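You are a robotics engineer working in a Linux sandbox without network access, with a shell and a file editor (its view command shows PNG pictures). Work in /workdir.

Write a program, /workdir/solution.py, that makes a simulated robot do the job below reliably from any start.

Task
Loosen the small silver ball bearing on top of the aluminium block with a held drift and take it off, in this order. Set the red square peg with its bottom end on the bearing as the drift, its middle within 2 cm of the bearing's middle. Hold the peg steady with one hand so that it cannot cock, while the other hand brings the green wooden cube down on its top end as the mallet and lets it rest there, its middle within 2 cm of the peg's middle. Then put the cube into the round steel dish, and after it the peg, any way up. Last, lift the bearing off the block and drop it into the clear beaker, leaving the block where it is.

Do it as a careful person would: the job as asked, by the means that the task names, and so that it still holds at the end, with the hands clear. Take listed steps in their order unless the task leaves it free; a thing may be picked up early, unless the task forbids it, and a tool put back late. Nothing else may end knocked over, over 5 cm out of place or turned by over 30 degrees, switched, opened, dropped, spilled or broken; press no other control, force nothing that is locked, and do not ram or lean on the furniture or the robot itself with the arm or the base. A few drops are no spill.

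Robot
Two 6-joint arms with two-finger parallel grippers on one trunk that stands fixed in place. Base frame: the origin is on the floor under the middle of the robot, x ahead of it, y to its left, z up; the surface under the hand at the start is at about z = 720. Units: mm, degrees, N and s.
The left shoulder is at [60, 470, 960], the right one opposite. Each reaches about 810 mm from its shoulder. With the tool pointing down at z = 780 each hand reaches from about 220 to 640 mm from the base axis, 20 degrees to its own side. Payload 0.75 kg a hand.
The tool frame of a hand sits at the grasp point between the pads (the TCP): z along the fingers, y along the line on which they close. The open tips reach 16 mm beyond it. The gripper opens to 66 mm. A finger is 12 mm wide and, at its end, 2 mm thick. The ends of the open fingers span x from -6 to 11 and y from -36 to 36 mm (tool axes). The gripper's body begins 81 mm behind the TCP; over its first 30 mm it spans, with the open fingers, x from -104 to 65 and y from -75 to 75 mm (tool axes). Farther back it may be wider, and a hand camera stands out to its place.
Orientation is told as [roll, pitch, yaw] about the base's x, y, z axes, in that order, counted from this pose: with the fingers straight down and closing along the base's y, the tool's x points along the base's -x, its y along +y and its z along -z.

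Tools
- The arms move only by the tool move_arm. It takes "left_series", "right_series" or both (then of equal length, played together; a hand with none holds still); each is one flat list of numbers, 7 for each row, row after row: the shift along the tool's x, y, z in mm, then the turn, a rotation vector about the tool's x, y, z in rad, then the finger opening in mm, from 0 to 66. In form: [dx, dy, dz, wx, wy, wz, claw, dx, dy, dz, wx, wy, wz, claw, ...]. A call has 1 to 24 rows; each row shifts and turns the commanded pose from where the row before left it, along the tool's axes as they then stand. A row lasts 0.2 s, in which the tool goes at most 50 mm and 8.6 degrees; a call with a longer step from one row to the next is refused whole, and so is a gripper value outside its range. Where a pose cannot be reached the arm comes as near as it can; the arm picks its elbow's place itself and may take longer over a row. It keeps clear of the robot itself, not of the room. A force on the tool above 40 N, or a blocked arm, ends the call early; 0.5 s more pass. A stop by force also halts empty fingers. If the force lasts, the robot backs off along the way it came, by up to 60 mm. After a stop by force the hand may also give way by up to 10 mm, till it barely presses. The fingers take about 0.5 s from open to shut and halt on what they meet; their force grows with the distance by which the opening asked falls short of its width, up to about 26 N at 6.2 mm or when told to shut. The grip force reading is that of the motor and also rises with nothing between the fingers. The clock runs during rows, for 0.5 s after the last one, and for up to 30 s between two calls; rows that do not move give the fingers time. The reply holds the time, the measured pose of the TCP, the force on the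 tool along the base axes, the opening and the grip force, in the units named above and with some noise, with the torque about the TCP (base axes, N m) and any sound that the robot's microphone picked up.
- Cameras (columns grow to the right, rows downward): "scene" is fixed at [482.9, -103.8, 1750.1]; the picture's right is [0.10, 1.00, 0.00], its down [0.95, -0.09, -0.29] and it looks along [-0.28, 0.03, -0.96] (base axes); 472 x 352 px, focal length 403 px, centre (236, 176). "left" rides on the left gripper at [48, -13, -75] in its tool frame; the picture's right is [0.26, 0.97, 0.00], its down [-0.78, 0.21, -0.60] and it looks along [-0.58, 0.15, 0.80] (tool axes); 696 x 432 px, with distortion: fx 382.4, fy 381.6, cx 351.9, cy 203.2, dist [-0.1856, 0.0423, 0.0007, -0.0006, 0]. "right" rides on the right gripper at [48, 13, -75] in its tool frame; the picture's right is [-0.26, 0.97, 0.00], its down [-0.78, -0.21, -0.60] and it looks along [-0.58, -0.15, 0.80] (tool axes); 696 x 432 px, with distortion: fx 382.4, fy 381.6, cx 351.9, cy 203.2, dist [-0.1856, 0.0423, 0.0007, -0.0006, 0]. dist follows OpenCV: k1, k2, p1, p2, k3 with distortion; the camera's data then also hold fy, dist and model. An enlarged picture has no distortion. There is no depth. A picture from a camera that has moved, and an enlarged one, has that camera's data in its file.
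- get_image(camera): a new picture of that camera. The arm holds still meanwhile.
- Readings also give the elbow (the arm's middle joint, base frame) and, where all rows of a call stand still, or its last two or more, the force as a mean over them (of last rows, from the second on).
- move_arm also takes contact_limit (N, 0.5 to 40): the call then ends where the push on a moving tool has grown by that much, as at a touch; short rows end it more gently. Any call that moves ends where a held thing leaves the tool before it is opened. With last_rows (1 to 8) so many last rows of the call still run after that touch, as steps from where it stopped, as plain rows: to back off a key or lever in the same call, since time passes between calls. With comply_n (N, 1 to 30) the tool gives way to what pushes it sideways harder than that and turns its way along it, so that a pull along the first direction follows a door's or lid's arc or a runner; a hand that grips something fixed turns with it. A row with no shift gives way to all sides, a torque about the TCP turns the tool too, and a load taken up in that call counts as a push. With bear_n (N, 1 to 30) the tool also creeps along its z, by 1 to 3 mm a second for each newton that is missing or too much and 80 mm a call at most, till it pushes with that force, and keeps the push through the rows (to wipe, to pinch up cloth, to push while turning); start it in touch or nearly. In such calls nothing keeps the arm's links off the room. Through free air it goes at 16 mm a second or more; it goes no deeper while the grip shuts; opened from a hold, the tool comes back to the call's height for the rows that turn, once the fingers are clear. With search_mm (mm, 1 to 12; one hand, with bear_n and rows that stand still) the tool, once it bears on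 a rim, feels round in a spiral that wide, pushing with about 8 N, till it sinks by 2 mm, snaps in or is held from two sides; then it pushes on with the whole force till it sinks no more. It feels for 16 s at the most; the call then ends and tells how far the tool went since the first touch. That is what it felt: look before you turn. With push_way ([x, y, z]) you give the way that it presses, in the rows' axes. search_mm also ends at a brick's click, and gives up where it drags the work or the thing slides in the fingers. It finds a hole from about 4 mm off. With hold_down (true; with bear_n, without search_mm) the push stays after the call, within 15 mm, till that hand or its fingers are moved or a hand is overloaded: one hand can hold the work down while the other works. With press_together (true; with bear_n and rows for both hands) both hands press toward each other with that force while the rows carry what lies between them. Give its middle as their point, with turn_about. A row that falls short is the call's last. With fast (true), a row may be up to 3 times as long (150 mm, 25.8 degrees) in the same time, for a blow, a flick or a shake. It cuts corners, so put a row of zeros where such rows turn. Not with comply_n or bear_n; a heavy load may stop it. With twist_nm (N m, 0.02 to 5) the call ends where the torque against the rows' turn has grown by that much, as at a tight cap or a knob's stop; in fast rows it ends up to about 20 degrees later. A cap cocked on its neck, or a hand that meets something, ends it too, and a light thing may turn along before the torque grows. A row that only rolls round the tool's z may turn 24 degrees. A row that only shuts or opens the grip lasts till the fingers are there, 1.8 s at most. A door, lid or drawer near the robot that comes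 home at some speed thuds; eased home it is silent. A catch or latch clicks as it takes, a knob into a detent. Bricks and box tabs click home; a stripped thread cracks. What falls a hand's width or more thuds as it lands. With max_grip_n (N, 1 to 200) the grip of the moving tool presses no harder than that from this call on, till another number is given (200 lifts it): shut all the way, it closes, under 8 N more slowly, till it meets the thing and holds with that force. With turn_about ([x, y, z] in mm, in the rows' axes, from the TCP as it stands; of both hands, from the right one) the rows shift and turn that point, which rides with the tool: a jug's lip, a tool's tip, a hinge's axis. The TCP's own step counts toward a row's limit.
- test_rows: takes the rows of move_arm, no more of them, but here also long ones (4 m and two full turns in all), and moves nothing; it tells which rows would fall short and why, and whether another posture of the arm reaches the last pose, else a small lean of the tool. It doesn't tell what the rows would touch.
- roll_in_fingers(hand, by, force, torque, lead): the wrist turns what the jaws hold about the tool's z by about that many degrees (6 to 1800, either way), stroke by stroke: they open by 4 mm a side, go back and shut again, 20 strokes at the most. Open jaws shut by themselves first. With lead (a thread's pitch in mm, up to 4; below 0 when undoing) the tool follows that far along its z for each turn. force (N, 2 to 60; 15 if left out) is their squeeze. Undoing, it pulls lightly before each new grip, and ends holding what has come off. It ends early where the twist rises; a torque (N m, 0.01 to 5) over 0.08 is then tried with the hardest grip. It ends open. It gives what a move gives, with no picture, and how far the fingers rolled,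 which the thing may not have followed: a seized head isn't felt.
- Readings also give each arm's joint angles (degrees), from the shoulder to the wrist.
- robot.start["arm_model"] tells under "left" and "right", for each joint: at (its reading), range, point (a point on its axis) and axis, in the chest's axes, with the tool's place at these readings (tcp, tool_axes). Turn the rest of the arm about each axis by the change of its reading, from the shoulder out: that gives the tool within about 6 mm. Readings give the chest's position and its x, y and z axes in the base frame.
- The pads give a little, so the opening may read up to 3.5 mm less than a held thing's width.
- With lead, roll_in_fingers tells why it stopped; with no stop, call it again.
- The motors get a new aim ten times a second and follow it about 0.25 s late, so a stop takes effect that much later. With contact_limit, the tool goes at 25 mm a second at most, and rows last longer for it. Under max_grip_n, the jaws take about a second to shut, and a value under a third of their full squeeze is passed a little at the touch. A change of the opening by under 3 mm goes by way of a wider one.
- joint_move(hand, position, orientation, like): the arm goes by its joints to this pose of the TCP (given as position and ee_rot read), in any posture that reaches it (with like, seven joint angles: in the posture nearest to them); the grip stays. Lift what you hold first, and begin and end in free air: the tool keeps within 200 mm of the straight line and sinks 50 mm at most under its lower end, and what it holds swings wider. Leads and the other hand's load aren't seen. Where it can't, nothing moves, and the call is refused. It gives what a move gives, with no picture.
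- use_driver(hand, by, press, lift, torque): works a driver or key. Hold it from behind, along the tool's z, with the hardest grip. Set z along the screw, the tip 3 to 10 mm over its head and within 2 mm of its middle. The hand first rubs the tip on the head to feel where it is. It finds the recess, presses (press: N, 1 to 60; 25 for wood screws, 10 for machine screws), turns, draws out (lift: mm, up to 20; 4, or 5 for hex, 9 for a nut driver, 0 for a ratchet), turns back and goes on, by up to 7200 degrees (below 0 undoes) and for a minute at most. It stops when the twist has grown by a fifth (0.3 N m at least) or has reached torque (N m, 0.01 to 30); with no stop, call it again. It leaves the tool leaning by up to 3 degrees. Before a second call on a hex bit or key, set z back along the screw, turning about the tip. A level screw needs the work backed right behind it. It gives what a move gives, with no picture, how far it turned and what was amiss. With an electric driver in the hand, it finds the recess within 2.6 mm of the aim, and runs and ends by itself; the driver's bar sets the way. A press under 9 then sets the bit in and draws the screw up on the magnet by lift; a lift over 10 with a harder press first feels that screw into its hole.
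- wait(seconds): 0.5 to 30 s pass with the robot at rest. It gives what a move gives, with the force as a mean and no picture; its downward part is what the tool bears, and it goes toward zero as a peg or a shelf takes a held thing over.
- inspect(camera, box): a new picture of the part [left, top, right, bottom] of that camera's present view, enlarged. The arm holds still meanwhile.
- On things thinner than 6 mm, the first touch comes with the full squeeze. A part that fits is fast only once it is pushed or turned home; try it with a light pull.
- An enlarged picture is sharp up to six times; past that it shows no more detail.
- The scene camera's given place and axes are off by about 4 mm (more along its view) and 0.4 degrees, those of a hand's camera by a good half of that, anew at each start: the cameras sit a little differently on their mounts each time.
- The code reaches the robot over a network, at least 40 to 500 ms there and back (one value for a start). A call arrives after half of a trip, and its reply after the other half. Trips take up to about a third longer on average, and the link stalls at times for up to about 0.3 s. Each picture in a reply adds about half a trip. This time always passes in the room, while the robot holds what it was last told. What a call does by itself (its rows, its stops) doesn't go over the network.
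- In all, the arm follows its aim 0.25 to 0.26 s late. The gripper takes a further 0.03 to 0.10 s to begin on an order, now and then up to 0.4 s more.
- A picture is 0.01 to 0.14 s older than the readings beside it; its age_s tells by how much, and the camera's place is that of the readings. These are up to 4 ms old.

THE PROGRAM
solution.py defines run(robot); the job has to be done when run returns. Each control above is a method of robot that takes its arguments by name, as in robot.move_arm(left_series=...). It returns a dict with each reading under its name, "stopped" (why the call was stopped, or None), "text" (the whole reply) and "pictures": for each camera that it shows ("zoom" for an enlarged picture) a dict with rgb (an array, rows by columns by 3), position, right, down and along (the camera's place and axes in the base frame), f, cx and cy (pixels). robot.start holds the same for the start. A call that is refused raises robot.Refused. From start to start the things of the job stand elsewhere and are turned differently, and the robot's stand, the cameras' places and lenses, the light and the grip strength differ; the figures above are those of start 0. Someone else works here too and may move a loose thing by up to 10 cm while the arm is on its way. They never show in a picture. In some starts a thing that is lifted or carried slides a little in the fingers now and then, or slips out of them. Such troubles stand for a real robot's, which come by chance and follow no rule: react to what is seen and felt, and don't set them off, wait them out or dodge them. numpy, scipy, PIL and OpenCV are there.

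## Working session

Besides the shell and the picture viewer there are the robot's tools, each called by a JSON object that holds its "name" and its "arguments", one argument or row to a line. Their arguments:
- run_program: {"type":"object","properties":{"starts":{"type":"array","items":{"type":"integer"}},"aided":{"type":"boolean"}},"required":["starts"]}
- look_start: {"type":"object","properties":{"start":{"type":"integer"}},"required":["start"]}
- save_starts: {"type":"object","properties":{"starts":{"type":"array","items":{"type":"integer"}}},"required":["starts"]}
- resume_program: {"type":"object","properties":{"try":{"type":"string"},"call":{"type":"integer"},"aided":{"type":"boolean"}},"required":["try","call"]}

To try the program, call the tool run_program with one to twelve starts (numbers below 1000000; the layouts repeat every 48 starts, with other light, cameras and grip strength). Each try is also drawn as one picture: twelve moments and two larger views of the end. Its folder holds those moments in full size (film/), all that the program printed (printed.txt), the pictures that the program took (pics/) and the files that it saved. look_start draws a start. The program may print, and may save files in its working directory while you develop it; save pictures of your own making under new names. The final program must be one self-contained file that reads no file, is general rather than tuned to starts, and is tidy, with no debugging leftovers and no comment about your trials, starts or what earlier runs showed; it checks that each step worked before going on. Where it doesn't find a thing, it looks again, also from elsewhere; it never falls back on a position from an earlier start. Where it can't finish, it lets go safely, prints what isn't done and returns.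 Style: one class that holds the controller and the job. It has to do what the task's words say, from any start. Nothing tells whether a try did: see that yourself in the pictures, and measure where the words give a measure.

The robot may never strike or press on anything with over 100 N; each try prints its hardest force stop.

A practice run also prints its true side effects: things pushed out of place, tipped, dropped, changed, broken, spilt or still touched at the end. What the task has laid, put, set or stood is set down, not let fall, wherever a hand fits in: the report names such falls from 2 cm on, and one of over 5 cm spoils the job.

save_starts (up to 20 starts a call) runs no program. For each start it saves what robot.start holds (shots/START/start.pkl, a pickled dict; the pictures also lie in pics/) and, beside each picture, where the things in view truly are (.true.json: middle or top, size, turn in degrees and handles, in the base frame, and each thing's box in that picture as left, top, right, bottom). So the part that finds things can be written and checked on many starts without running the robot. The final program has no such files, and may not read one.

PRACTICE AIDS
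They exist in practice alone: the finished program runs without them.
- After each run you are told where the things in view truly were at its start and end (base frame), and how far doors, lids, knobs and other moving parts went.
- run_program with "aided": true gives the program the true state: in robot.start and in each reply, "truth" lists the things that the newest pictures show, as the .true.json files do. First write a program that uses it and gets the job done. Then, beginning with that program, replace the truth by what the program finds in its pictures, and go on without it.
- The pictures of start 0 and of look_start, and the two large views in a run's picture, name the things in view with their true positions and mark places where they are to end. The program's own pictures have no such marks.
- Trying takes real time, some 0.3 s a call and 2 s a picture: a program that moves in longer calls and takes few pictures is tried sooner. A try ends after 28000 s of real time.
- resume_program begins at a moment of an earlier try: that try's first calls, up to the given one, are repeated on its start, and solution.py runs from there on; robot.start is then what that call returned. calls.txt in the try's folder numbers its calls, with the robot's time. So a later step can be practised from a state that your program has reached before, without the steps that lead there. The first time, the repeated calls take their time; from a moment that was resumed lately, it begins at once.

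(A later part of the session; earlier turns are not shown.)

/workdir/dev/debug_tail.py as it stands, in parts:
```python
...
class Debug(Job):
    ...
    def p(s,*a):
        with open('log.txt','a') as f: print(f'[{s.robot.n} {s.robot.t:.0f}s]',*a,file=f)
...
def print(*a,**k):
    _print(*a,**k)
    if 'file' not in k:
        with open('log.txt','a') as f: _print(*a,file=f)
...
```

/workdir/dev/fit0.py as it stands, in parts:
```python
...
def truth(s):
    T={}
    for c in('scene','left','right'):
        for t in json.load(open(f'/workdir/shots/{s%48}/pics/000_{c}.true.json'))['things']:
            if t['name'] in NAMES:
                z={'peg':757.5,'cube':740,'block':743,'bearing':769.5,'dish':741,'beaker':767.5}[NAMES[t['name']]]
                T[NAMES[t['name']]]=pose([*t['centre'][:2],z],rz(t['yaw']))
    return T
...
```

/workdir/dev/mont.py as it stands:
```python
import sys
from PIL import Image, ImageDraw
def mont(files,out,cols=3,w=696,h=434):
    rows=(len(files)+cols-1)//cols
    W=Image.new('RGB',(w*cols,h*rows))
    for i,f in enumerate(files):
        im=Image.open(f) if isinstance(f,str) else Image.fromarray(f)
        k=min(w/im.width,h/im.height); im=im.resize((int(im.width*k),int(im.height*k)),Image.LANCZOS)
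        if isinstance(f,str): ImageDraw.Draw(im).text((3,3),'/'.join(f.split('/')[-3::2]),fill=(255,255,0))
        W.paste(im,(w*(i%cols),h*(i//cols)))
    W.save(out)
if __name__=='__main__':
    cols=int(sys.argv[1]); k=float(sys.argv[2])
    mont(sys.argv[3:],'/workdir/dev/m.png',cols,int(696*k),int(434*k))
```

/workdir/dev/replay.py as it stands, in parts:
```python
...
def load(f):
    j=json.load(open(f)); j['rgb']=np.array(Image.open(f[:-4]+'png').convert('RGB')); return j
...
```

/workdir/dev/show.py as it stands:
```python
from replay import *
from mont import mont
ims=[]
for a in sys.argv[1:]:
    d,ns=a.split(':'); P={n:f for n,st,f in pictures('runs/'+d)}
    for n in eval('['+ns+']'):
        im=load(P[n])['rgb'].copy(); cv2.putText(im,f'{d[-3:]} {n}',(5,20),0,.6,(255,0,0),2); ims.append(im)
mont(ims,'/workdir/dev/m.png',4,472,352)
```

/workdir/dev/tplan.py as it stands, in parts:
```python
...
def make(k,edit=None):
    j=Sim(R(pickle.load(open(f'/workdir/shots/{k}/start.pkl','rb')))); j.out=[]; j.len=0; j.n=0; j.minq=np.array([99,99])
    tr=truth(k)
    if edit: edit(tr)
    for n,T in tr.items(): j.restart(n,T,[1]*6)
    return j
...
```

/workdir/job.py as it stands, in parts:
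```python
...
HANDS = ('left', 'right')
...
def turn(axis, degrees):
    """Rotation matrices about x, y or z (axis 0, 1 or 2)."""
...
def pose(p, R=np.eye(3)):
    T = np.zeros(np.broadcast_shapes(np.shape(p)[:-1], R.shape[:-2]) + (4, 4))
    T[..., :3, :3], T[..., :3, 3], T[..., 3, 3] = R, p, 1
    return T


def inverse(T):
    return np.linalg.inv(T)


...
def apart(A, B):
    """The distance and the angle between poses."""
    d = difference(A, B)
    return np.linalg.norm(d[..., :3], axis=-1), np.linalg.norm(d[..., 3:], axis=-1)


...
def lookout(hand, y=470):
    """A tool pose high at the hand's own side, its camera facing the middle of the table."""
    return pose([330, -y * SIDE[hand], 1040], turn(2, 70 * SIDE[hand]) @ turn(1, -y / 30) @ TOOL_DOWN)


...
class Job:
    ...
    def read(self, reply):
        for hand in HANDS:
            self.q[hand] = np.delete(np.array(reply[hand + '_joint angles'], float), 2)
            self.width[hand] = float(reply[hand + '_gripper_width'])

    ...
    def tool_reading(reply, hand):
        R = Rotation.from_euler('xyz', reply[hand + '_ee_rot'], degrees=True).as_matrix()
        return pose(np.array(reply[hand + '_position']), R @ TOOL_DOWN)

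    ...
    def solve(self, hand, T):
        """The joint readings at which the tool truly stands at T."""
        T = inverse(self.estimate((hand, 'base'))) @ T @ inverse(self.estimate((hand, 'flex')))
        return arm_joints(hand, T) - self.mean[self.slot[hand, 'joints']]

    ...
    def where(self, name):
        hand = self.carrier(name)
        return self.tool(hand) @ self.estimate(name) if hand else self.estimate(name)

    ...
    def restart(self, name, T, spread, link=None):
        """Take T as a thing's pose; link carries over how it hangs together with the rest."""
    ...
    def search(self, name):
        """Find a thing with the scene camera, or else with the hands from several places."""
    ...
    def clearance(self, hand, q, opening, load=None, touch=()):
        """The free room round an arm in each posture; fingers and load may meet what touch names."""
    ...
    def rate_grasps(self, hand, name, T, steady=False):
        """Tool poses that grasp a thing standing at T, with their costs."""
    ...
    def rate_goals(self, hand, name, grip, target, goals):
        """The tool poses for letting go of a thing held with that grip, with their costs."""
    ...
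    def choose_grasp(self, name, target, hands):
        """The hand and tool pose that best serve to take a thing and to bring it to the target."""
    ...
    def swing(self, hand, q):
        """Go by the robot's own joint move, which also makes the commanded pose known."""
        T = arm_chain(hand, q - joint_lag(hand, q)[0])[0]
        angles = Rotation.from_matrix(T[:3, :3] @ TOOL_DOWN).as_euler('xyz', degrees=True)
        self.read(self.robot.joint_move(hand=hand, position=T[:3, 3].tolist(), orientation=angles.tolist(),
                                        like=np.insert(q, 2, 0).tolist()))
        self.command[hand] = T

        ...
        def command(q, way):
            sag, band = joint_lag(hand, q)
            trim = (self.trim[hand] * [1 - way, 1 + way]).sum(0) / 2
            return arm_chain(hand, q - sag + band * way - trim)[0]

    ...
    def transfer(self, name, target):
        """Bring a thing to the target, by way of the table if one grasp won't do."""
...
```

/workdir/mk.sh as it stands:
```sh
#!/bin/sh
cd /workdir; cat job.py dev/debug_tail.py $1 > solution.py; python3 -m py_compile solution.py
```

```bash
cd /workdir; cat > dev/digest.py <<'E'
import sys,re,os,numpy as np
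for d in sys.argv[1:]:
    f=d+'/log.txt' if os.path.exists(d+'/log.txt') else d+'/printed.txt'
    L=open(f).read().splitlines(); o=[]; grips=[]; slide=[]; last=None
    for i,l in enumerate(L):
        if 'GRASP' in l: last=None; w=l.split(); o.append(w[3][0]+w[4][:2]+re.search(r'tilt (-?\d+)',l).group(1))
        m=re.search(r'grip \[([^\]]*)\]',l)
        if m:
            g=np.array(m.group(1).split(),float)
            if last is not None and np.linalg.norm(g-last)>3: o.append(f'SLID{np.linalg.norm(g-last):.0f}')
            last=g
        if ' off ' in l:
            t=eval(l[l.index('{'):]); ks=list(t)
            if len(ks)==2 and set(ks) in({'peg','bearing'},{'peg','cube'}): o.append(f"[{np.linalg.norm(np.subtract(t[ks[0]][0],t[ks[1]][0])[:2]):.0f}]")
        if 'PUT' in l and 'table' in l: o.append('>table')
        if 'Setback' in l or 'STOP' in l or 'Error' in l or 'Not done' in l: o.append('<<'+l.strip()[:70]+'>>')
        if 'find' in l and int(l[1:].split()[0])>30: o.append('<'+' '.join(l.split()[2:6])+'>')
        if 'beaker change' in l and not any('bc' in x for x in o): o.append('bc'+l.split()[4])
        m=re.search(r'look . (\w+) \|([^|]*)\|',l)
        if m and m.group(1)[:4]+'!' in m.group(2): o.append('MISS:'+m.group(1))
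    print(d.split('/')[-1],' '.join(o))
E
python3 dev/digest.py runs/017_* runs/018_*
```

```text
017_start150 <find scene block False> <find left block False> <find scene block False> <find right block False> <find scene block False> <find left block False> <find scene block False> <find right block [420.5> <find scene bearing [420.7> lpe20 [1] lpe-60 rcu15 [2] rcu15 rpe15 bc0.000 lbe15
017_start152 rpe20 SLID5 [1] lpe65 rcu20 [1] rcu25 rpe10 bc0.000 lbe15 <find scene beaker [394.>
017_start154 lpe40 [2] lpe-65 rcu15 [0] rcu15 rpe15 bc0.000 lbe30 <find scene beaker [274.5>
017_start156 lpe30 [1] lpe-60 rcu5 [2] rcu10 rpe5 SLID3 bc0.000 rbe10 <find scene beaker [303.1> <find scene beaker [303.1>
017_start158 lpe30 [1] lpe-60 rcu25 [1] rcu25 rpe25 bc0.000 lbe20
017_start161 rpe20 [0] lpe-60 rcu15 SLID10 [0] rcu15 SLID6 rpe15 bc0.000 lbe30
017_start162 lpe35 [1] lpe-65 rcu15 [2] rcu15 rpe15 bc0.000 lbe30
017_start164 lpe25 [2] lpe-60 rcu25 [1] rcu25 SLID7 <find scene cube False> <find left cube False> <find scene cube False> <find right cube False> <find scene cube False> <find left cube False> <find scene cube False> <find right cube [> rpe25 bc0.000 lbe20
017_start166 lpe30 [1] lpe-60 rcu10 [1] rcu10 rpe10 bc0.000 lbe25 <find scene beaker [313.> <find scene beaker [312.9>
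017_start49 lpe35 SLID4 [1] lpe-65 rcu25 [2] rcu25 rpe30 bc0.000 lbe20 <find scene cube [>
018_start150 lpe20 [0] lpe-60 rcu20 [2] rcu15 rpe15 lbe15 bc0.244
018_start164 lpe25 [1] lpe-60 rcu25 SLID4 [3] rcu25 rpe25 lbe20 bc0.226
018_start168 lpe30 [2] lpe-60 rcu10 [2] rcu10 rpe5 lbe25 bc0.245
018_start169 rpe10 [2] lpe-65 rcu10 [2] rcu10 rpe5 lbe20 bc0.262
018_start170 lpe45 [1] lpe-65 rcu25 [2] rcu25 rpe15 lbe30 bc0.397
018_start172 lpe35 [1] lpe-60 rcu5 [1] rcu10 rpe5 lbe25 bc0.270
018_start174 lpe40 [1] lpe-65 rcu15 [2] rcu15 rpe15 rbe15 bc0.298
018_start176 rcu20 >table SLID4 lpe35 [2] lpe-60 rcu25 [1] rcu25 rpe25 lbe20 bc0.285
018_start178 lpe30 [3] lpe-65 rcu20 <find scene cube [> <<Setback: the cube has been moved.>> rcu30 [2] rcu25 rpe25 lbe15 bc0.289
018_start180 lpe30 [0] lpe-60 rcu10 SLID4 [1] rcu10 SLID6 rpe5 rbe10 bc0.289
018_start181 lpe30 [1] lpe-60 rcu20 [1] rcu25 rpe25 lbe20 bc0.256
018_start182 lpe30 SLID3 [1] lpe-60 rcu10 [0] rcu10 rpe10 rbe5 bc0.347
```

View /workdir/runs/018_start178/film.png

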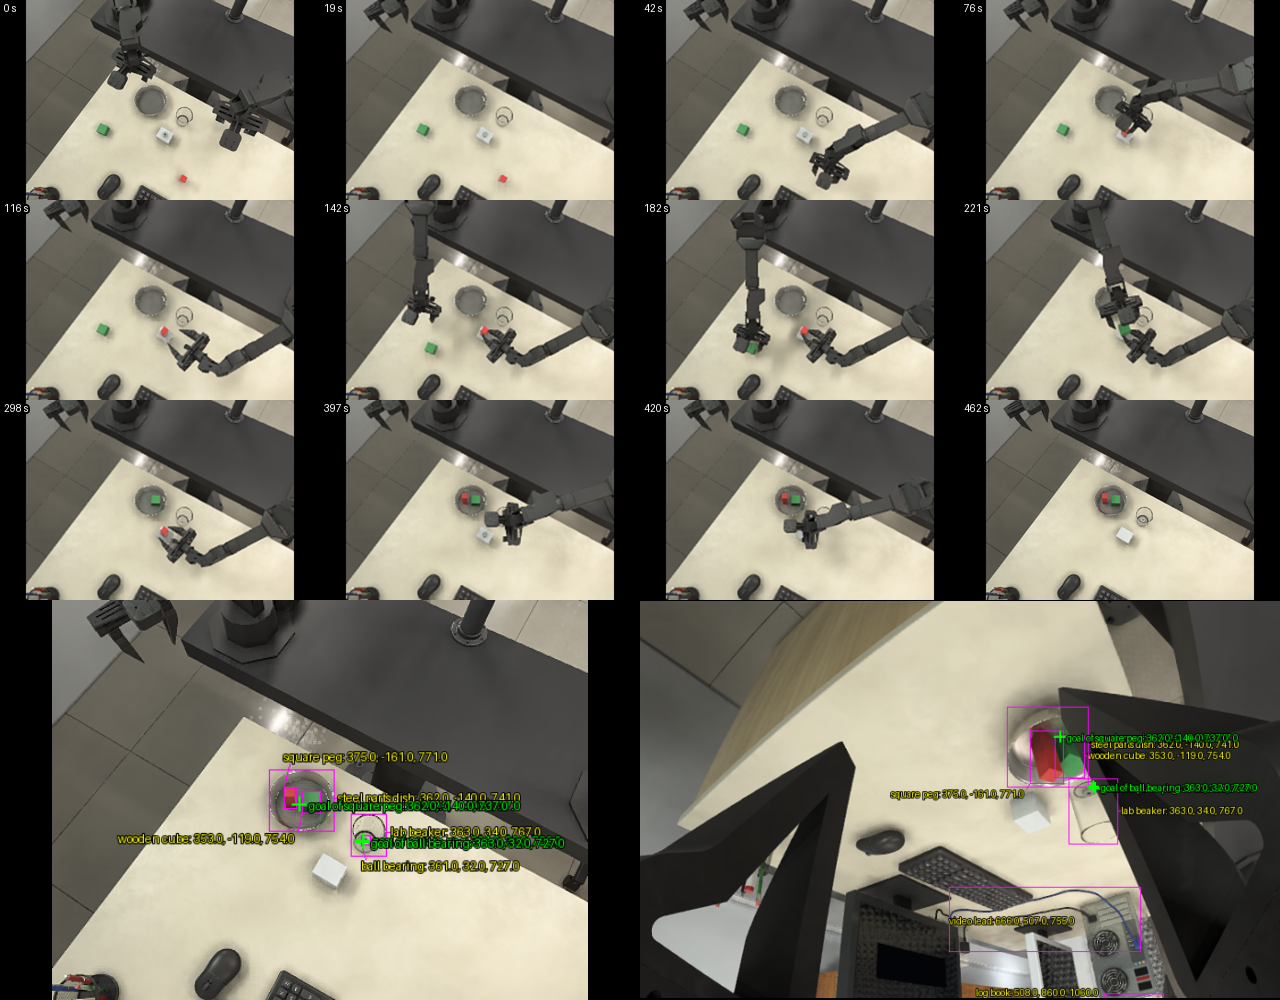

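```bash
cd /workdir; export OMP_NUM_THREADS=1 OPENBLAS_NUM_THREADS=1; cat > dev/tlie.py <<'E'
from tplan import *
import job
np.set_printoptions(precision=1)
class Stop(Exception): pass
class S2(Sim):
    mode=None
    def goals(s,name,target):
        P,c=super().goals(name,target)
        if (name,target)==('peg','dish') and s.mode is not None:
            lie=np.abs(P[:,2,2])<.5
            if s.mode=='up': return P[~lie],c[~lie]
            P,c=P[lie],c[lie]-.5
            return np.concatenate([P@pose(np.zeros(3),turn(2,a)) for a in(0,90,180,270)]),np.tile(c,4)
        return P,c
for k in eval(sys.argv[1]):
    j=make(k); j.__class__=S2; j.mallet='right'; j.struck=True
    for h in HANDS: j.q[h]=j.solve(h,lookout(h))
    b=j.where('bearing')[:3,3]; j.restart('peg',pose(b+[0,0,41],turn(2,17*k)),[1]*6)
    j.restart('cube',pose(b+[0,0,98.5],turn(2,17*k)),[1]*6)
    try: j.transfer('cube','dish')
    except RuntimeError as e: print(k,e); continue
    o=f'{k} '
    for mode in('up','lie'):
        j.mode=mode; t0=time.time(); ch=j.choose_grasp('peg','dish',HANDS)
        if not ch: o+=f'| {mode} none'; continue
        h,T=ch; tools,costs=j.rate_grasps(h,'peg',j.where('peg')); c1=costs[np.argmin(sum(apart(tools,T)))]
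        grip=inverse(T)@j.where('peg'); tl,c=j.rate_goals(h,'peg',grip,'dish',j.goals('peg','dish')); G=tl[c.argmin()]
        tilt=lambda T:np.degrees(np.arctan2(-T[2,0],-T[2,2]))
        room=j.clearance(h,j.solve(h,G[None]),36,('peg',grip),('table',))[0]
        o+=f'| {mode} {h[0]} {c1:.1f}+{c.min():.1f} tilt {tilt(T):.0f}>{tilt(G):.0f} room {room:.0f} {time.time()-t0:.0f}s '
    print(o,flush=True)
E
cd dev; python3 tlie.py "range(0,24,2)" > p0.txt 2>&1 & python3 tlie.py "range(25,48,2)" > p1.txt 2>&1; wait; cat p0.txt p1.txt
```

```text
0 | up r 0.0+0.6 tilt 5>5 room 17 4s | lie none
2 | up r 0.0+0.6 tilt 5>5 room 17 2s | lie none
4 | up r 0.0+0.6 tilt 5>5 room 17 3s | lie none
6 | up r 0.1+0.6 tilt 20>20 room 17 5s | lie none
8 | up r 0.0+0.6 tilt 5>5 room 17 3s | lie none
10 | up r 0.0+0.6 tilt 15>15 room 17 4s | lie none
12 | up r 0.0+0.6 tilt 5>5 room 17 3s | lie none
14 | up r 0.2+0.6 tilt 25>25 room 17 2s | lie none
16 | up r 0.1+0.6 tilt 20>20 room 17 2s | lie none
18 | up r 0.0+0.6 tilt 15>15 room 17 1s | lie none
20 | up r 0.2+0.6 tilt 25>25 room 17 2s | lie none
22 | up r 0.0+0.6 tilt 10>10 room 17 3s | lie none
25 | up r 0.0+0.6 tilt 5>5 room 17 4s | lie none
27 | up r 0.0+0.6 tilt 5>5 room 17 4s | lie none
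29 | up r 0.0+0.6 tilt 5>5 room 17 2s | lie none
31 | up r 0.0+0.6 tilt 5>5 room 17 4s | lie none
33 | up l 0.4+1.5 tilt 35>35 room 15 1s | lie none
35 | up r 0.0+0.6 tilt 5>5 room 17 2s | lie none
37 | up r 0.3+0.6 tilt 30>30 room 17 2s | lie none
39 | up r 0.2+0.6 tilt 25>25 room 17 1s | lie none
41 | up r 0.0+0.6 tilt 5>5 room 17 3s | lie none
43 | up r 0.3+0.6 tilt 30>30 room 17 1s | lie none
45 | up r 0.0+0.6 tilt 5>5 room 17 2s | lie none
47 | up r 0.0+0.6 tilt 5>5 room 17 4s | lie none
```

```bash
cd /workdir; export OMP_NUM_THREADS=1 OPENBLAS_NUM_THREADS=1; cat > dev/mkfault.py <<'E'
import sys; sys.path[:0]=['/workdir','/workdir/dev']
from fit0 import truth
# usage: start:name:target:share ...
plan={}
for a in sys.argv[1:]:
    k,name,target,share=a.split(':'); p=truth(int(k)%48)['cube'][:2,3]; plan[(round(p[0]),round(p[1]))]=(name,target,float(share))
open('/workdir/dev/fault_tail.py','w').write(f'''
PLAN={plan!r}
_Debug=Debug
class Debug(_Debug):
    fault=None; armed=False
    def survey(s):
        super().survey()
        if s.fault is None:
            c=s.where('cube')[:2,3]; s.fault=PLAN[min(PLAN,key=lambda k:np.linalg.norm(c-k))]; print('FAULT',s.fault)
    def pick(s,name,target,hands=HANDS):
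        s.armed=s.fault[:2]==(name,target); s.skip=s.fault[2]>0 if s.armed else 0
        return super().pick(name,target,hands)
    def send(s,hand,commands,openings):
        if s.armed and s.load[hand] and len(commands)>4:
            if s.skip: s.skip=0
            else:
                s.armed=False; k=max(2,int(abs(s.fault[2])*(len(commands)-4))); super().send(hand,commands[:k],openings[:k]); s.fault=(None,)*3
                w=s.width[hand]+8; print('DROP at',s.where(s.load[hand])[:3,3])
                r=s.robot.move_arm(**{{hand+'_series':[0,0,0,0,0,0,w]*4+[0,0,0,0,0,0,0]*3}})
                s.read(r); s.command[hand]=s.tool_reading(r,hand); s.swing(hand,s.q[hand]); raise RuntimeError('injected drop')
        return super().send(hand,commands,openings)
''')
E
python3 dev/mkfault.py 192:peg:bearing:0.4 193:cube:peg:0.5 194:cube:dish:0.5 195:peg:dish:0.5 196:bearing:beaker:0.5 197:bearing:beaker:-0.6 198:peg:bearing:-0.9 199:peg:dish:-0.7 200:cube:dish:-0.7; ./mk.sh dev/fault_tail.py; head -3 dev/fault_tail.py
```

```text
PLAN={(492, -194): ('peg', 'bearing', 0.4), (573, -292): ('cube', 'peg', 0.5), (484, -209): ('cube', 'dish', 0.5), (500, -338): ('peg', 'dish', 0.5), (474, -332): ('bearing', 'beaker', 0.5), (401, -190): ('bearing', 'beaker', -0.6), (435, -226): ('peg', 'bearing', -0.9), (452, -83): ('peg', 'dish', -0.7), (499, -169): ('cube', 'dish', -0.7)}
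_Debug=Debug
```

{"name": "run_program", "arguments": {
  "starts": [192,193,194,195,196,197,198,199,200],
  "aided": true
}}

```text
start 192: the program ran to its end; ended at 527 s after 233 calls; force stops 0; side effects: none; picture: runs/019_start192/film.png
truly, at the start (base frame, mm): square peg middle [329.0, 151.0, 757.0], turned -165.0 degrees; ball bearing middle [420.0, -100.0, 769.0], turned -90.0 degrees; wooden cube middle [492.0, -194.0, 740.0], turned -63.0 degrees; steel parts dish middle [346.0, -297.0, 741.0], turned -156.0 degrees; lab beaker middle [265.0, -49.0, 767.0], turned -141.0 degrees; aluminium block middle [420.0, -100.0, 743.0], turned -90.0 degrees
truly, at the end (base frame, mm): square peg middle [324.0, -282.0, 771.0], turned -120.0 degrees; ball bearing middle [263.0, -53.0, 727.0], turned -85.0 degrees; wooden cube middle [368.0, -307.0, 754.0], turned 60.0 degrees; steel parts dish middle [346.0, -297.0, 741.0], turned -156.0 degrees; lab beaker middle [265.0, -49.0, 767.0], turned -141.0 degrees; log book middle [458.0, 760.0, 1060.0], turned -88.0 degrees; computer tower middle [460.0, 762.0, 888.0], turned -90.0 degrees; video lead middle [616.0, 407.0, 755.0]
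FAULT ('peg', 'bearing', 0.4)
DROP at [337.3 125.5 813.6]
Setback: injected drop.
The job is done.

start 193: the program ran to its end; ended at 528 s after 232 calls; force stops 0; side effects: none; picture: runs/019_start193/film.png
truly, at the start (base frame, mm): square peg middle [529.0, 158.0, 757.0], turned -50.0 degrees; ball bearing middle [470.0, 0.0, 769.0], turned -90.0 degrees; wooden cube middle [573.0, -292.0, 740.0], turned 77.0 degrees; steel parts dish middle [308.0, -146.0, 741.0], turned -101.0 degrees; lab beaker middle [349.0, 30.0, 767.0], turned -145.0 degrees; aluminium block middle [470.0, 0.0, 743.0], turned -90.0 degrees
truly, at the end (base frame, mm): square peg middle [286.0, -132.0, 771.0], turned -30.0 degrees; ball bearing middle [348.0, 28.0, 727.0], turned -97.0 degrees; wooden cube middle [330.0, -157.0, 754.0], turned 110.0 degrees; steel parts dish middle [308.0, -146.0, 741.0], turned -101.0 degrees; lab beaker middle [349.0, 30.0, 767.0], turned -145.0 degrees; log book middle [508.0, 860.0, 1060.0], turned -88.0 degrees; video lead middle [666.0, 508.0, 755.0]
FAULT ('cube', 'peg', 0.5)
DROP at [ 555.1 -293.1  795.6]
Setback: injected drop.
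The job is done.

start 194: the program ran to its end; ended at 485 s after 231 calls; force stops 0; side effects: none; picture: runs/019_start194/film.png
truly, at the start (base frame, mm): square peg middle [363.0, 132.0, 757.0], turned 96.0 degrees; ball bearing middle [420.0, -50.0, 769.0], turned -90.0 degrees; wooden cube middle [484.0, -209.0, 740.0], turned -62.0 degrees; steel parts dish middle [276.0, -253.0, 741.0], turned -17.0 degrees; lab beaker middle [246.0, 59.0, 767.0], turned -18.0 degrees; aluminium block middle [420.0, -50.0, 743.0], turned -90.0 degrees; keyboard middle [700.0, 190.0, 733.0], turned -87.0 degrees; video lead middle [616.0, 458.0, 755.0]
truly, at the end (base frame, mm): square peg middle [300.0, -264.0, 771.0], turned -120.0 degrees; ball bearing middle [248.0, 58.0, 727.0], turned -85.0 degrees; wooden cube middle [257.0, -238.0, 754.0], turned 150.0 degrees; steel parts dish middle [276.0, -253.0, 741.0], turned -17.0 degrees; lab beaker middle [246.0, 59.0, 767.0], turned -18.0 degrees; log book middle [458.0, 810.0, 1060.0], turned -88.0 degrees; video lead middle [616.0, 458.0, 755.0]; computer tower middle [460.0, 812.0, 888.0], turned -90.0 degrees
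FAULT ('cube', 'dish', 0.5)
DROP at [ 353.8 -157.4  880.6]
Setback: injected drop.
The job is done.

start 195: the program ran to its end; ended at 724 s after 392 calls; force stops 0; side effects: peg small is still touched; picture: runs/019_start195/film.png
truly, at the start (base frame, mm): square peg middle [394.0, -60.0, 757.0], turned -44.0 degrees; ball bearing middle [470.0, -100.0, 769.0], turned -90.0 degrees; wooden cube middle [500.0, -338.0, 740.0], turned -133.0 degrees; steel parts dish middle [353.0, -372.0, 741.0], turned 140.0 degrees; lab beaker middle [288.0, -47.0, 767.0], turned -69.0 degrees; aluminium block middle [470.0, -100.0, 743.0], turned -90.0 degrees
truly, at the end (base frame, mm): square peg middle [450.0, -227.0, 772.0], turned -111.0 degrees; ball bearing middle [470.0, -100.0, 769.0], turned -90.0 degrees; wooden cube middle [367.0, -391.0, 754.0], turned -61.0 degrees; steel parts dish middle [353.0, -372.0, 741.0], turned 140.0 degrees; lab beaker middle [288.0, -47.0, 767.0], turned -69.0 degrees; aluminium block middle [470.0, -100.0, 743.0], turned -90.0 degrees; computer mouse middle [770.0, -190.0, 739.0], turned -98.0 degrees; computer tower middle [510.0, 762.0, 888.0], turned -90.0 degrees; video lead middle [666.0, 407.0, 755.0]
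FAULT ('peg', 'dish', 0.5)
DROP at [ 469.8 -267.9  870.8]
Setback: injected drop.
Setback: the right camera does not see the peg in its place.
Setback: the right camera does not see the peg in its place.
Setback: the peg is not where it was.
Setback: the peg is not where it was.
Setback: the right camera does not see the peg in its place.
Setback: the right camera does not see the peg in its place.
Setback: the right camera does not see the peg in its place.
Setback: the peg is not where it was.
Setback: the right camera does not see the peg in its place.
Setback: the right hand cannot bring the peg to the table.
Setback: the right hand cannot bring the peg to the table.
The hands are not clear: the right hand cannot bring the peg to the table.
Not done: putting the peg into the dish; putting the bearing into the beaker

start 196: the program ran to its end; ended at 529 s after 239 calls; force stops 0; side effects: none; picture: runs/019_start196/film.png
truly, at the start (base frame, mm): square peg middle [466.0, 81.0, 757.0], turned -43.0 degrees; ball bearing middle [420.0, -50.0, 769.0], turned -90.0 degrees; wooden cube middle [474.0, -332.0, 740.0], turned -23.0 degrees; steel parts dish middle [296.0, -232.0, 741.0], turned -105.0 degrees; lab beaker middle [283.0, 204.0, 767.0], turned -114.0 degrees; aluminium block middle [420.0, -50.0, 743.0], turned -90.0 degrees
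truly, at the end (base frame, mm): square peg middle [321.0, -244.0, 771.0], turned 59.0 degrees; ball bearing middle [270.0, 207.0, 727.0], turned -75.0 degrees; wooden cube middle [275.0, -219.0, 754.0], turned 60.0 degrees; steel parts dish middle [296.0, -232.0, 741.0], turned -105.0 degrees; lab beaker middle [283.0, 204.0, 767.0], turned -114.0 degrees; log book middle [458.0, 810.0, 1060.0], turned -88.0 degrees; video lead middle [616.0, 458.0, 755.0]; computer tower middle [460.0, 812.0, 888.0], turned -90.0 degrees
FAULT ('bearing', 'beaker', 0.5)
DROP at [344.5  96.8 868.4]
Setback: injected drop.
The job is done.

start 197: the program ran to its end; ended at 541 s after 238 calls; force stops 0; side effects: none; picture: runs/019_start197/film.png
truly, at the start (base frame, mm): square peg middle [310.0, 21.0, 757.0], turned -155.0 degrees; ball bearing middle [420.0, -50.0, 769.0], turned -90.0 degrees; wooden cube middle [401.0, -190.0, 740.0], turned 83.0 degrees; steel parts dish middle [271.0, -101.0, 741.0], turned 3.0 degrees; lab beaker middle [410.0, 180.0, 767.0], turned -134.0 degrees; aluminium block middle [420.0, -50.0, 743.0], turned -90.0 degrees
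truly, at the end (base frame, mm): square peg middle [298.0, -101.0, 771.0], turned 179.0 degrees; ball bearing middle [408.0, 179.0, 727.0], turned -73.0 degrees; wooden cube middle [248.0, -99.0, 754.0], turned 180.0 degrees; steel parts dish middle [271.0, -101.0, 741.0], turned 3.0 degrees; lab beaker middle [410.0, 180.0, 767.0], turned -134.0 degrees; log book middle [458.0, 810.0, 1060.0], turned -88.0 degrees; video lead middle [616.0, 458.0, 755.0]; computer tower middle [460.0, 812.0, 888.0], turned -90.0 degrees
FAULT ('bearing', 'beaker', -0.6)
DROP at [412.7 -46.4 794.6]
Setback: injected drop.
The job is done.

start 198: the program ran to its end; ended at 605 s after 278 calls; force stops 0; side effects: none; picture: runs/019_start198/film.png
truly, at the start (base frame, mm): square peg middle [463.0, 65.0, 757.0], turned 77.0 degrees; ball bearing middle [420.0, 0.0, 769.0], turned -90.0 degrees; wooden cube middle [435.0, -226.0, 740.0], turned 140.0 degrees; steel parts dish middle [286.0, -146.0, 741.0], turned -146.0 degrees; lab beaker middle [342.0, 237.0, 767.0], turned -155.0 degrees; aluminium block middle [420.0, 0.0, 743.0], turned -90.0 degrees
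truly, at the end (base frame, mm): square peg middle [264.0, -132.0, 771.0], turned 150.0 degrees; ball bearing middle [340.0, 235.0, 727.0], turned -90.0 degrees; wooden cube middle [308.0, -156.0, 754.0], turned -30.0 degrees; steel parts dish middle [286.0, -146.0, 741.0], turned -146.0 degrees; lab beaker middle [342.0, 237.0, 767.0], turned -155.0 degrees; video lead middle [616.0, 507.0, 755.0]; log book middle [458.0, 860.0, 1060.0], turned -88.0 degrees
FAULT ('peg', 'bearing', -0.9)
DROP at [457.7  75.6 794.5]
Setback: injected drop.
   STOP move_arm stopped in row 8 (left hand): the held thing left the tool; the commanded pose is now the measured one time_s: 68.2 | left_position: [465.8, 93.2, 830.0] | left_ee_rot: [-1.8, -19.1, -98.6] | left_ft_force: [-8.4, 4.9, -2.6] | left_torque: [-0.03, -0.34, 0.08] | left_gripper_width: 0.0 | left_grasp_force: 24.4 | left_joint angles: [36.6, 43.4, 0.0, 69.8, 20.3, 60.8, -71.4] | left_elbow: [261.3, 320.6, 1137.4] | right_
Setback: the left arm was stopped (stopped in row 8 (left hand): the held thing left the tool; the commanded pose is now the measured one).
Setback: the peg is not where it was.
The job is done.

start 199: the program ran to its end; ended at 557 s after 379 calls; force stops 0; side effects: none; picture: runs/019_start199/film.png
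truly, at the start (base frame, mm): square peg middle [495.0, 132.0, 757.0], turned 99.0 degrees; ball bearing middle [370.0, -50.0, 769.0], turned -90.0 degrees; wooden cube middle [452.0, -83.0, 740.0], turned 49.0 degrees; steel parts dish middle [331.0, -254.0, 741.0], turned -40.0 degrees; lab beaker middle [216.0, 125.0, 767.0], turned 75.0 degrees; aluminium block middle [370.0, -50.0, 743.0], turned -90.0 degrees; keyboard middle [650.0, 190.0, 733.0], turned -87.0 degrees; video lead middle [566.0, 458.0, 755.0]
truly, at the end (base frame, mm): square peg middle [339.0, 2.0, 732.0], turned 94.0 degrees; ball bearing middle [370.0, -50.0, 769.0], turned -90.0 degrees; wooden cube middle [352.0, -241.0, 754.0], turned 30.0 degrees; steel parts dish middle [331.0, -254.0, 741.0], turned -40.0 degrees; lab beaker middle [216.0, 125.0, 767.0], turned 75.0 degrees; video lead middle [566.0, 458.0, 755.0]; log book middle [408.0, 810.0, 1060.0], turned -88.0 degrees; computer tower middle [410.0, 812.0, 888.0], turned -90.0 degrees
FAULT ('peg', 'dish', -0.7)
DROP at [370.3 -43.1 844.4]
Setback: injected drop.
Setback: no hand can get at the peg.
Setback: no hand can get at the peg.
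Setback: no hand can get at the peg.
Setback: no hand can get at the peg.
Setback: no hand can get at the peg.
Setback: no hand can get at the peg.
Setback: no hand can get at the peg.
Setback: no hand can get at the peg.
Setback: no hand can get at the peg.
Setback: no hand can get at the peg.
Setback: no hand can get at the peg.
Not done: putting the peg into the dish; putting the bearing into the beaker

start 200: the program ran to its end; ended at 454 s after 221 calls; force stops 0; side effects: none; picture: runs/019_start200/film.png
truly, at the start (base frame, mm): square peg middle [417.0, 28.0, 757.0], turned -51.0 degrees; ball bearing middle [370.0, -50.0, 769.0], turned -90.0 degrees; wooden cube middle [499.0, -169.0, 740.0], turned -87.0 degrees; steel parts dish middle [286.0, -264.0, 741.0], turned 94.0 degrees; lab beaker middle [391.0, 145.0, 767.0], turned -63.0 degrees; aluminium block middle [370.0, -50.0, 743.0], turned -90.0 degrees; keyboard middle [650.0, 190.0, 733.0], turned -87.0 degrees
truly, at the end (base frame, mm): square peg middle [308.0, -275.0, 771.0], turned 60.0 degrees; ball bearing middle [392.0, 141.0, 727.0], turned -90.0 degrees; wooden cube middle [265.0, -249.0, 754.0], turned -30.0 degrees; steel parts dish middle [286.0, -264.0, 741.0], turned 94.0 degrees; lab beaker middle [391.0, 145.0, 767.0], turned -63.0 degrees; log book middle [408.0, 810.0, 1060.0], turned -88.0 degrees; video lead middle [566.0, 457.0, 755.0]; computer tower middle [410.0, 812.0, 888.0], turned -90.0 degrees
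FAULT ('cube', 'dish', -0.7)
DROP at [368.  -58.7 897.3]
Setback: injected drop.
The job is done.
```

```bash
cd /workdir; grep -A16 "DROP" runs/019_start195/log.txt | cut -c1-175; echo ...; grep -B9 -m1 "cannot bring" runs/019_start195/log.txt | cut -c1-190; echo; grep -A22 "DROP" runs/019_start198/log.txt | cut -c1-170
```

```text
DROP at [ 469.8 -267.9  870.8]
Setback: injected drop.
[156 306s] find scene peg [ 459.6 -248.1  757.5] [0.62, 0.63, 0.62, 0, 0, 0]
[159 306s] look l  | fing 0.70/0, cube 0.85/0, peg! 0.19/0, bloc 0.81/2 |  pe[22 -7 25]t90 be[0 2 1] cu[2 1 0] 
[160 306s] look r  | fing 0.88/0, peg! 0.24/1, bloc 0.75/1 |  pe[22 -7 25]t90 be[0 2 1] cu[2 1 0] 
[160 306s] GRASP right peg [ 460.6 -246.4  773.7] tilt 5 q [ 28.  35.  97.   2.  44. -39.]
[163 325s] look r peg | fing 0.94/0, peg! 0.19/4, bloc 0.78/0, bear 0.81/0, peg! 0.25/9 |  pe[22 -7 25]t90 be[0 2 1] cu[2 1 0] 
[166 329s] look r peg | fing 0.92/0, peg! 0.21/4, bloc 0.78/0, bear 0.80/1, peg! 0.23/6 |  pe[22 -7 25]t90 be[0 2 1] cu[2 1 0] 
Setback: the right camera does not see the peg in its place.
[177 336s] find scene peg [ 424.8 -230.7  757.5] [0, 0.62, 0, 0, 0, 0]
[180 336s] look l  | fing 0.70/0, cube 0.85/1, peg! 0.27/8, bloc! 0.56/1 |  pe[-13  10  25]t90 be[-1  3  1] cu[2 1 0] 
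[181 336s] look r  | fing 0.88/0, cube 0.84/0, peg! 0.24/6, bloc 0.80/1 |  pe[-13  10  25]t90 be[-1  3  1] cu[2 2 0] 
[181 336s] GRASP right peg [ 425.6 -229.   773.7] tilt 5 q [ 33.  32. 103.   2.  41. -35.]
[184 357s] look r peg | fing 0.95/0, peg! 0.26/11, bloc 0.80/1, bear 0.82/0, peg! 0.27/5 |  pe[-13  10  25]t90 be[-1  3  1] cu[2 2 0] 
[187 361s] look r peg | fing 0.95/0, peg! 0.24/3, bloc 0.81/0, bear 0.81/0, peg! 0.24/2 |  pe[-13  10  25]t90 be[-1  3  1] cu[2 2 0] 
Setback: the right camera does not see the peg in its place.
[198 369s] find scene peg [ 438.1 -237.7  735.7] [0, 0.71, 0, 0, 0, 0]
...
[377 685s] look l  | fing 0.70/0, cube 0.84/1, peg! 0.17/7, bloc 0.83/1 |  pe[0 3 3]t90 be[0 3 1] cu[2 3 0] 
[378 685s] look r  | fing 0.87/1, cube 0.83/0, peg! 0.17/1, bloc! 0.59/1 |  pe[0 3 3]t90 be[0 3 1] cu[2 3 0] 
[378 685s] GRASP right peg [ 434.7 -235.7  747.9] tilt -5 q [  35.   37.  100.   -9.   42. -115.]
[382 707s] look r peg | fing 0.92/1, peg 0.60/1 |  pe[0 3 0]t90 be[0 3 1] cu[2 3 0] 
[385 711s] look r peg | fing 0.93/0, peg 0.52/1 |  pe[ 0  3 -1]t90 be[0 3 1] cu[2 3 0] 
[387 714s] look r peg | fing 0.94/0, peg 0.60/6 |  pe[ 0  3 -1]t90 be[0 3 1] cu[2 3 0] 
[388 717s]   width 23.1 force 30.2
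[390 720s] look r  | peg 0.82/0 |  pe[0 4 1]t90 be[0 3 1] cu[2 3 0] grip [ 2.3  0.1 13.3][-97.2]
[390 720s] PUT right peg table
Setback: the right hand cannot bring the peg to the table.

DROP at [457.7  75.6 794.5]
Setback: injected drop.
[39 66s] PUT left peg table
   STOP move_arm stopped in row 8 (left hand): the held thing left the tool; the commanded pose is now the measured one time_s: 68.2 | left_position: [465.8, 93.2, 830.0]
Setback: the left arm was stopped (stopped in row 8 (left hand): the held thing left the tool; the commanded pose is now the measured one).
[52 83s] find scene peg [414.2  93.5 732. ] [0.69, 0.83]
[55 83s] look l  | fing 0.71/1, cube 0.86/2, peg 0.77/1, bloc 0.83/3, beak! 0.58/0 |  pe[ 5 -1  0]t90 be[ 5 -1  0] cu[ 4 -1  0] 
[56 83s] look r  | fing 0.89/0, cube 0.87/1, peg 0.80/2, bloc 0.73/4, beak! 0.38/0 |  pe[ 5 -1  0]t90 be[ 4 -1  0] cu[ 3 -1  0] 
[56 83s] GRASP left peg [411.9  93.1 744.9] tilt 25 q [ 53.  42.  94. -35.  33.  72.]
[60 108s] look l peg | fing 0.91/1, peg 0.89/2 |  pe[ 5 -1  0]t90 be[ 4 -1  0] cu[ 3 -1  0] 
[63 114s] look l peg | fing 0.86/1, peg! 0.00/0, peg! 0.00/8 |  pe[-27 -67   0]t90 be[ 4 -1  0] cu[ 3 -1  0] 
Setback: the peg is not where it was.
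[74 130s] find scene peg [446.8 159.1 732. ] [0, 0.79]
[77 130s] look l  | fing 0.68/0, cube 0.87/2, peg 0.86/1, bloc 0.81/2, beak 0.64/0 |  pe[ 5 -1  0]t90 be[5 0 0] cu[ 4 -1  0] 
[78 130s] look r  | fing 0.89/0, cube 0.86/1, peg 0.80/1, bloc 0.76/3, beak! 0.41/1 |  pe[ 5 -1  0]t90 be[4 0 0] cu[ 3 -1  0] 
[78 130s] GRASP left peg [453.3 158.4 743.6] tilt -15 q [35. 56. 63.  9. 77. 23.]
[82 154s] look l peg | fing 0.95/0, peg 0.91/0 |  pe[ 5 -1  0]t90 be[5 0 0] cu[ 3 -1  0] 
[85 159s] look l peg | fing 0.94/2, peg 0.90/0 |  pe[ 5 -1  0]t90 be[5 0 0] cu[ 3 -1  0] 
[88 166s]   reach 3 [ 0.8 -0.3  2. ]
[89 166s] look l peg | fing 0.94/2, peg 0.84/2 |  pe[ 5 -1  0]t90 be[5 0 0] cu[ 3 -1  0] 
[90 170s]   width 23.1 force 29.4
[92 173s] look l  | peg 0.84/0 |  pe[ 5 -1  0]t90 be[5 0 0] cu[ 3 -1  0] grip [ 2.9 -0.  14. ][-105.2]
[92 173s] PUT left peg bearing
```

```bash
cd /workdir; export OMP_NUM_THREADS=1 OPENBLAS_NUM_THREADS=1; python3 dev/show.py 019_start195:150,151,152,193 >/dev/null 2>&1 || python3 dev/show.py 019_start195:151,152; cp dev/m.png dev/m0.png; python3 dev/mont.py 3 0.68 runs/019_start195/look_{382,387,390}.jpg; python3 - <<'E'
import cv2,numpy as np
a=cv2.imread('/workdir/dev/m0.png'); b=cv2.imread('/workdir/dev/m.png'); a=cv2.resize(a,(b.shape[1],a.shape[0]*b.shape[1]//a.shape[1])); cv2.imwrite('/workdir/dev/m.png',np.vstack([a,b]))
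E
```

```text
(no output)
```

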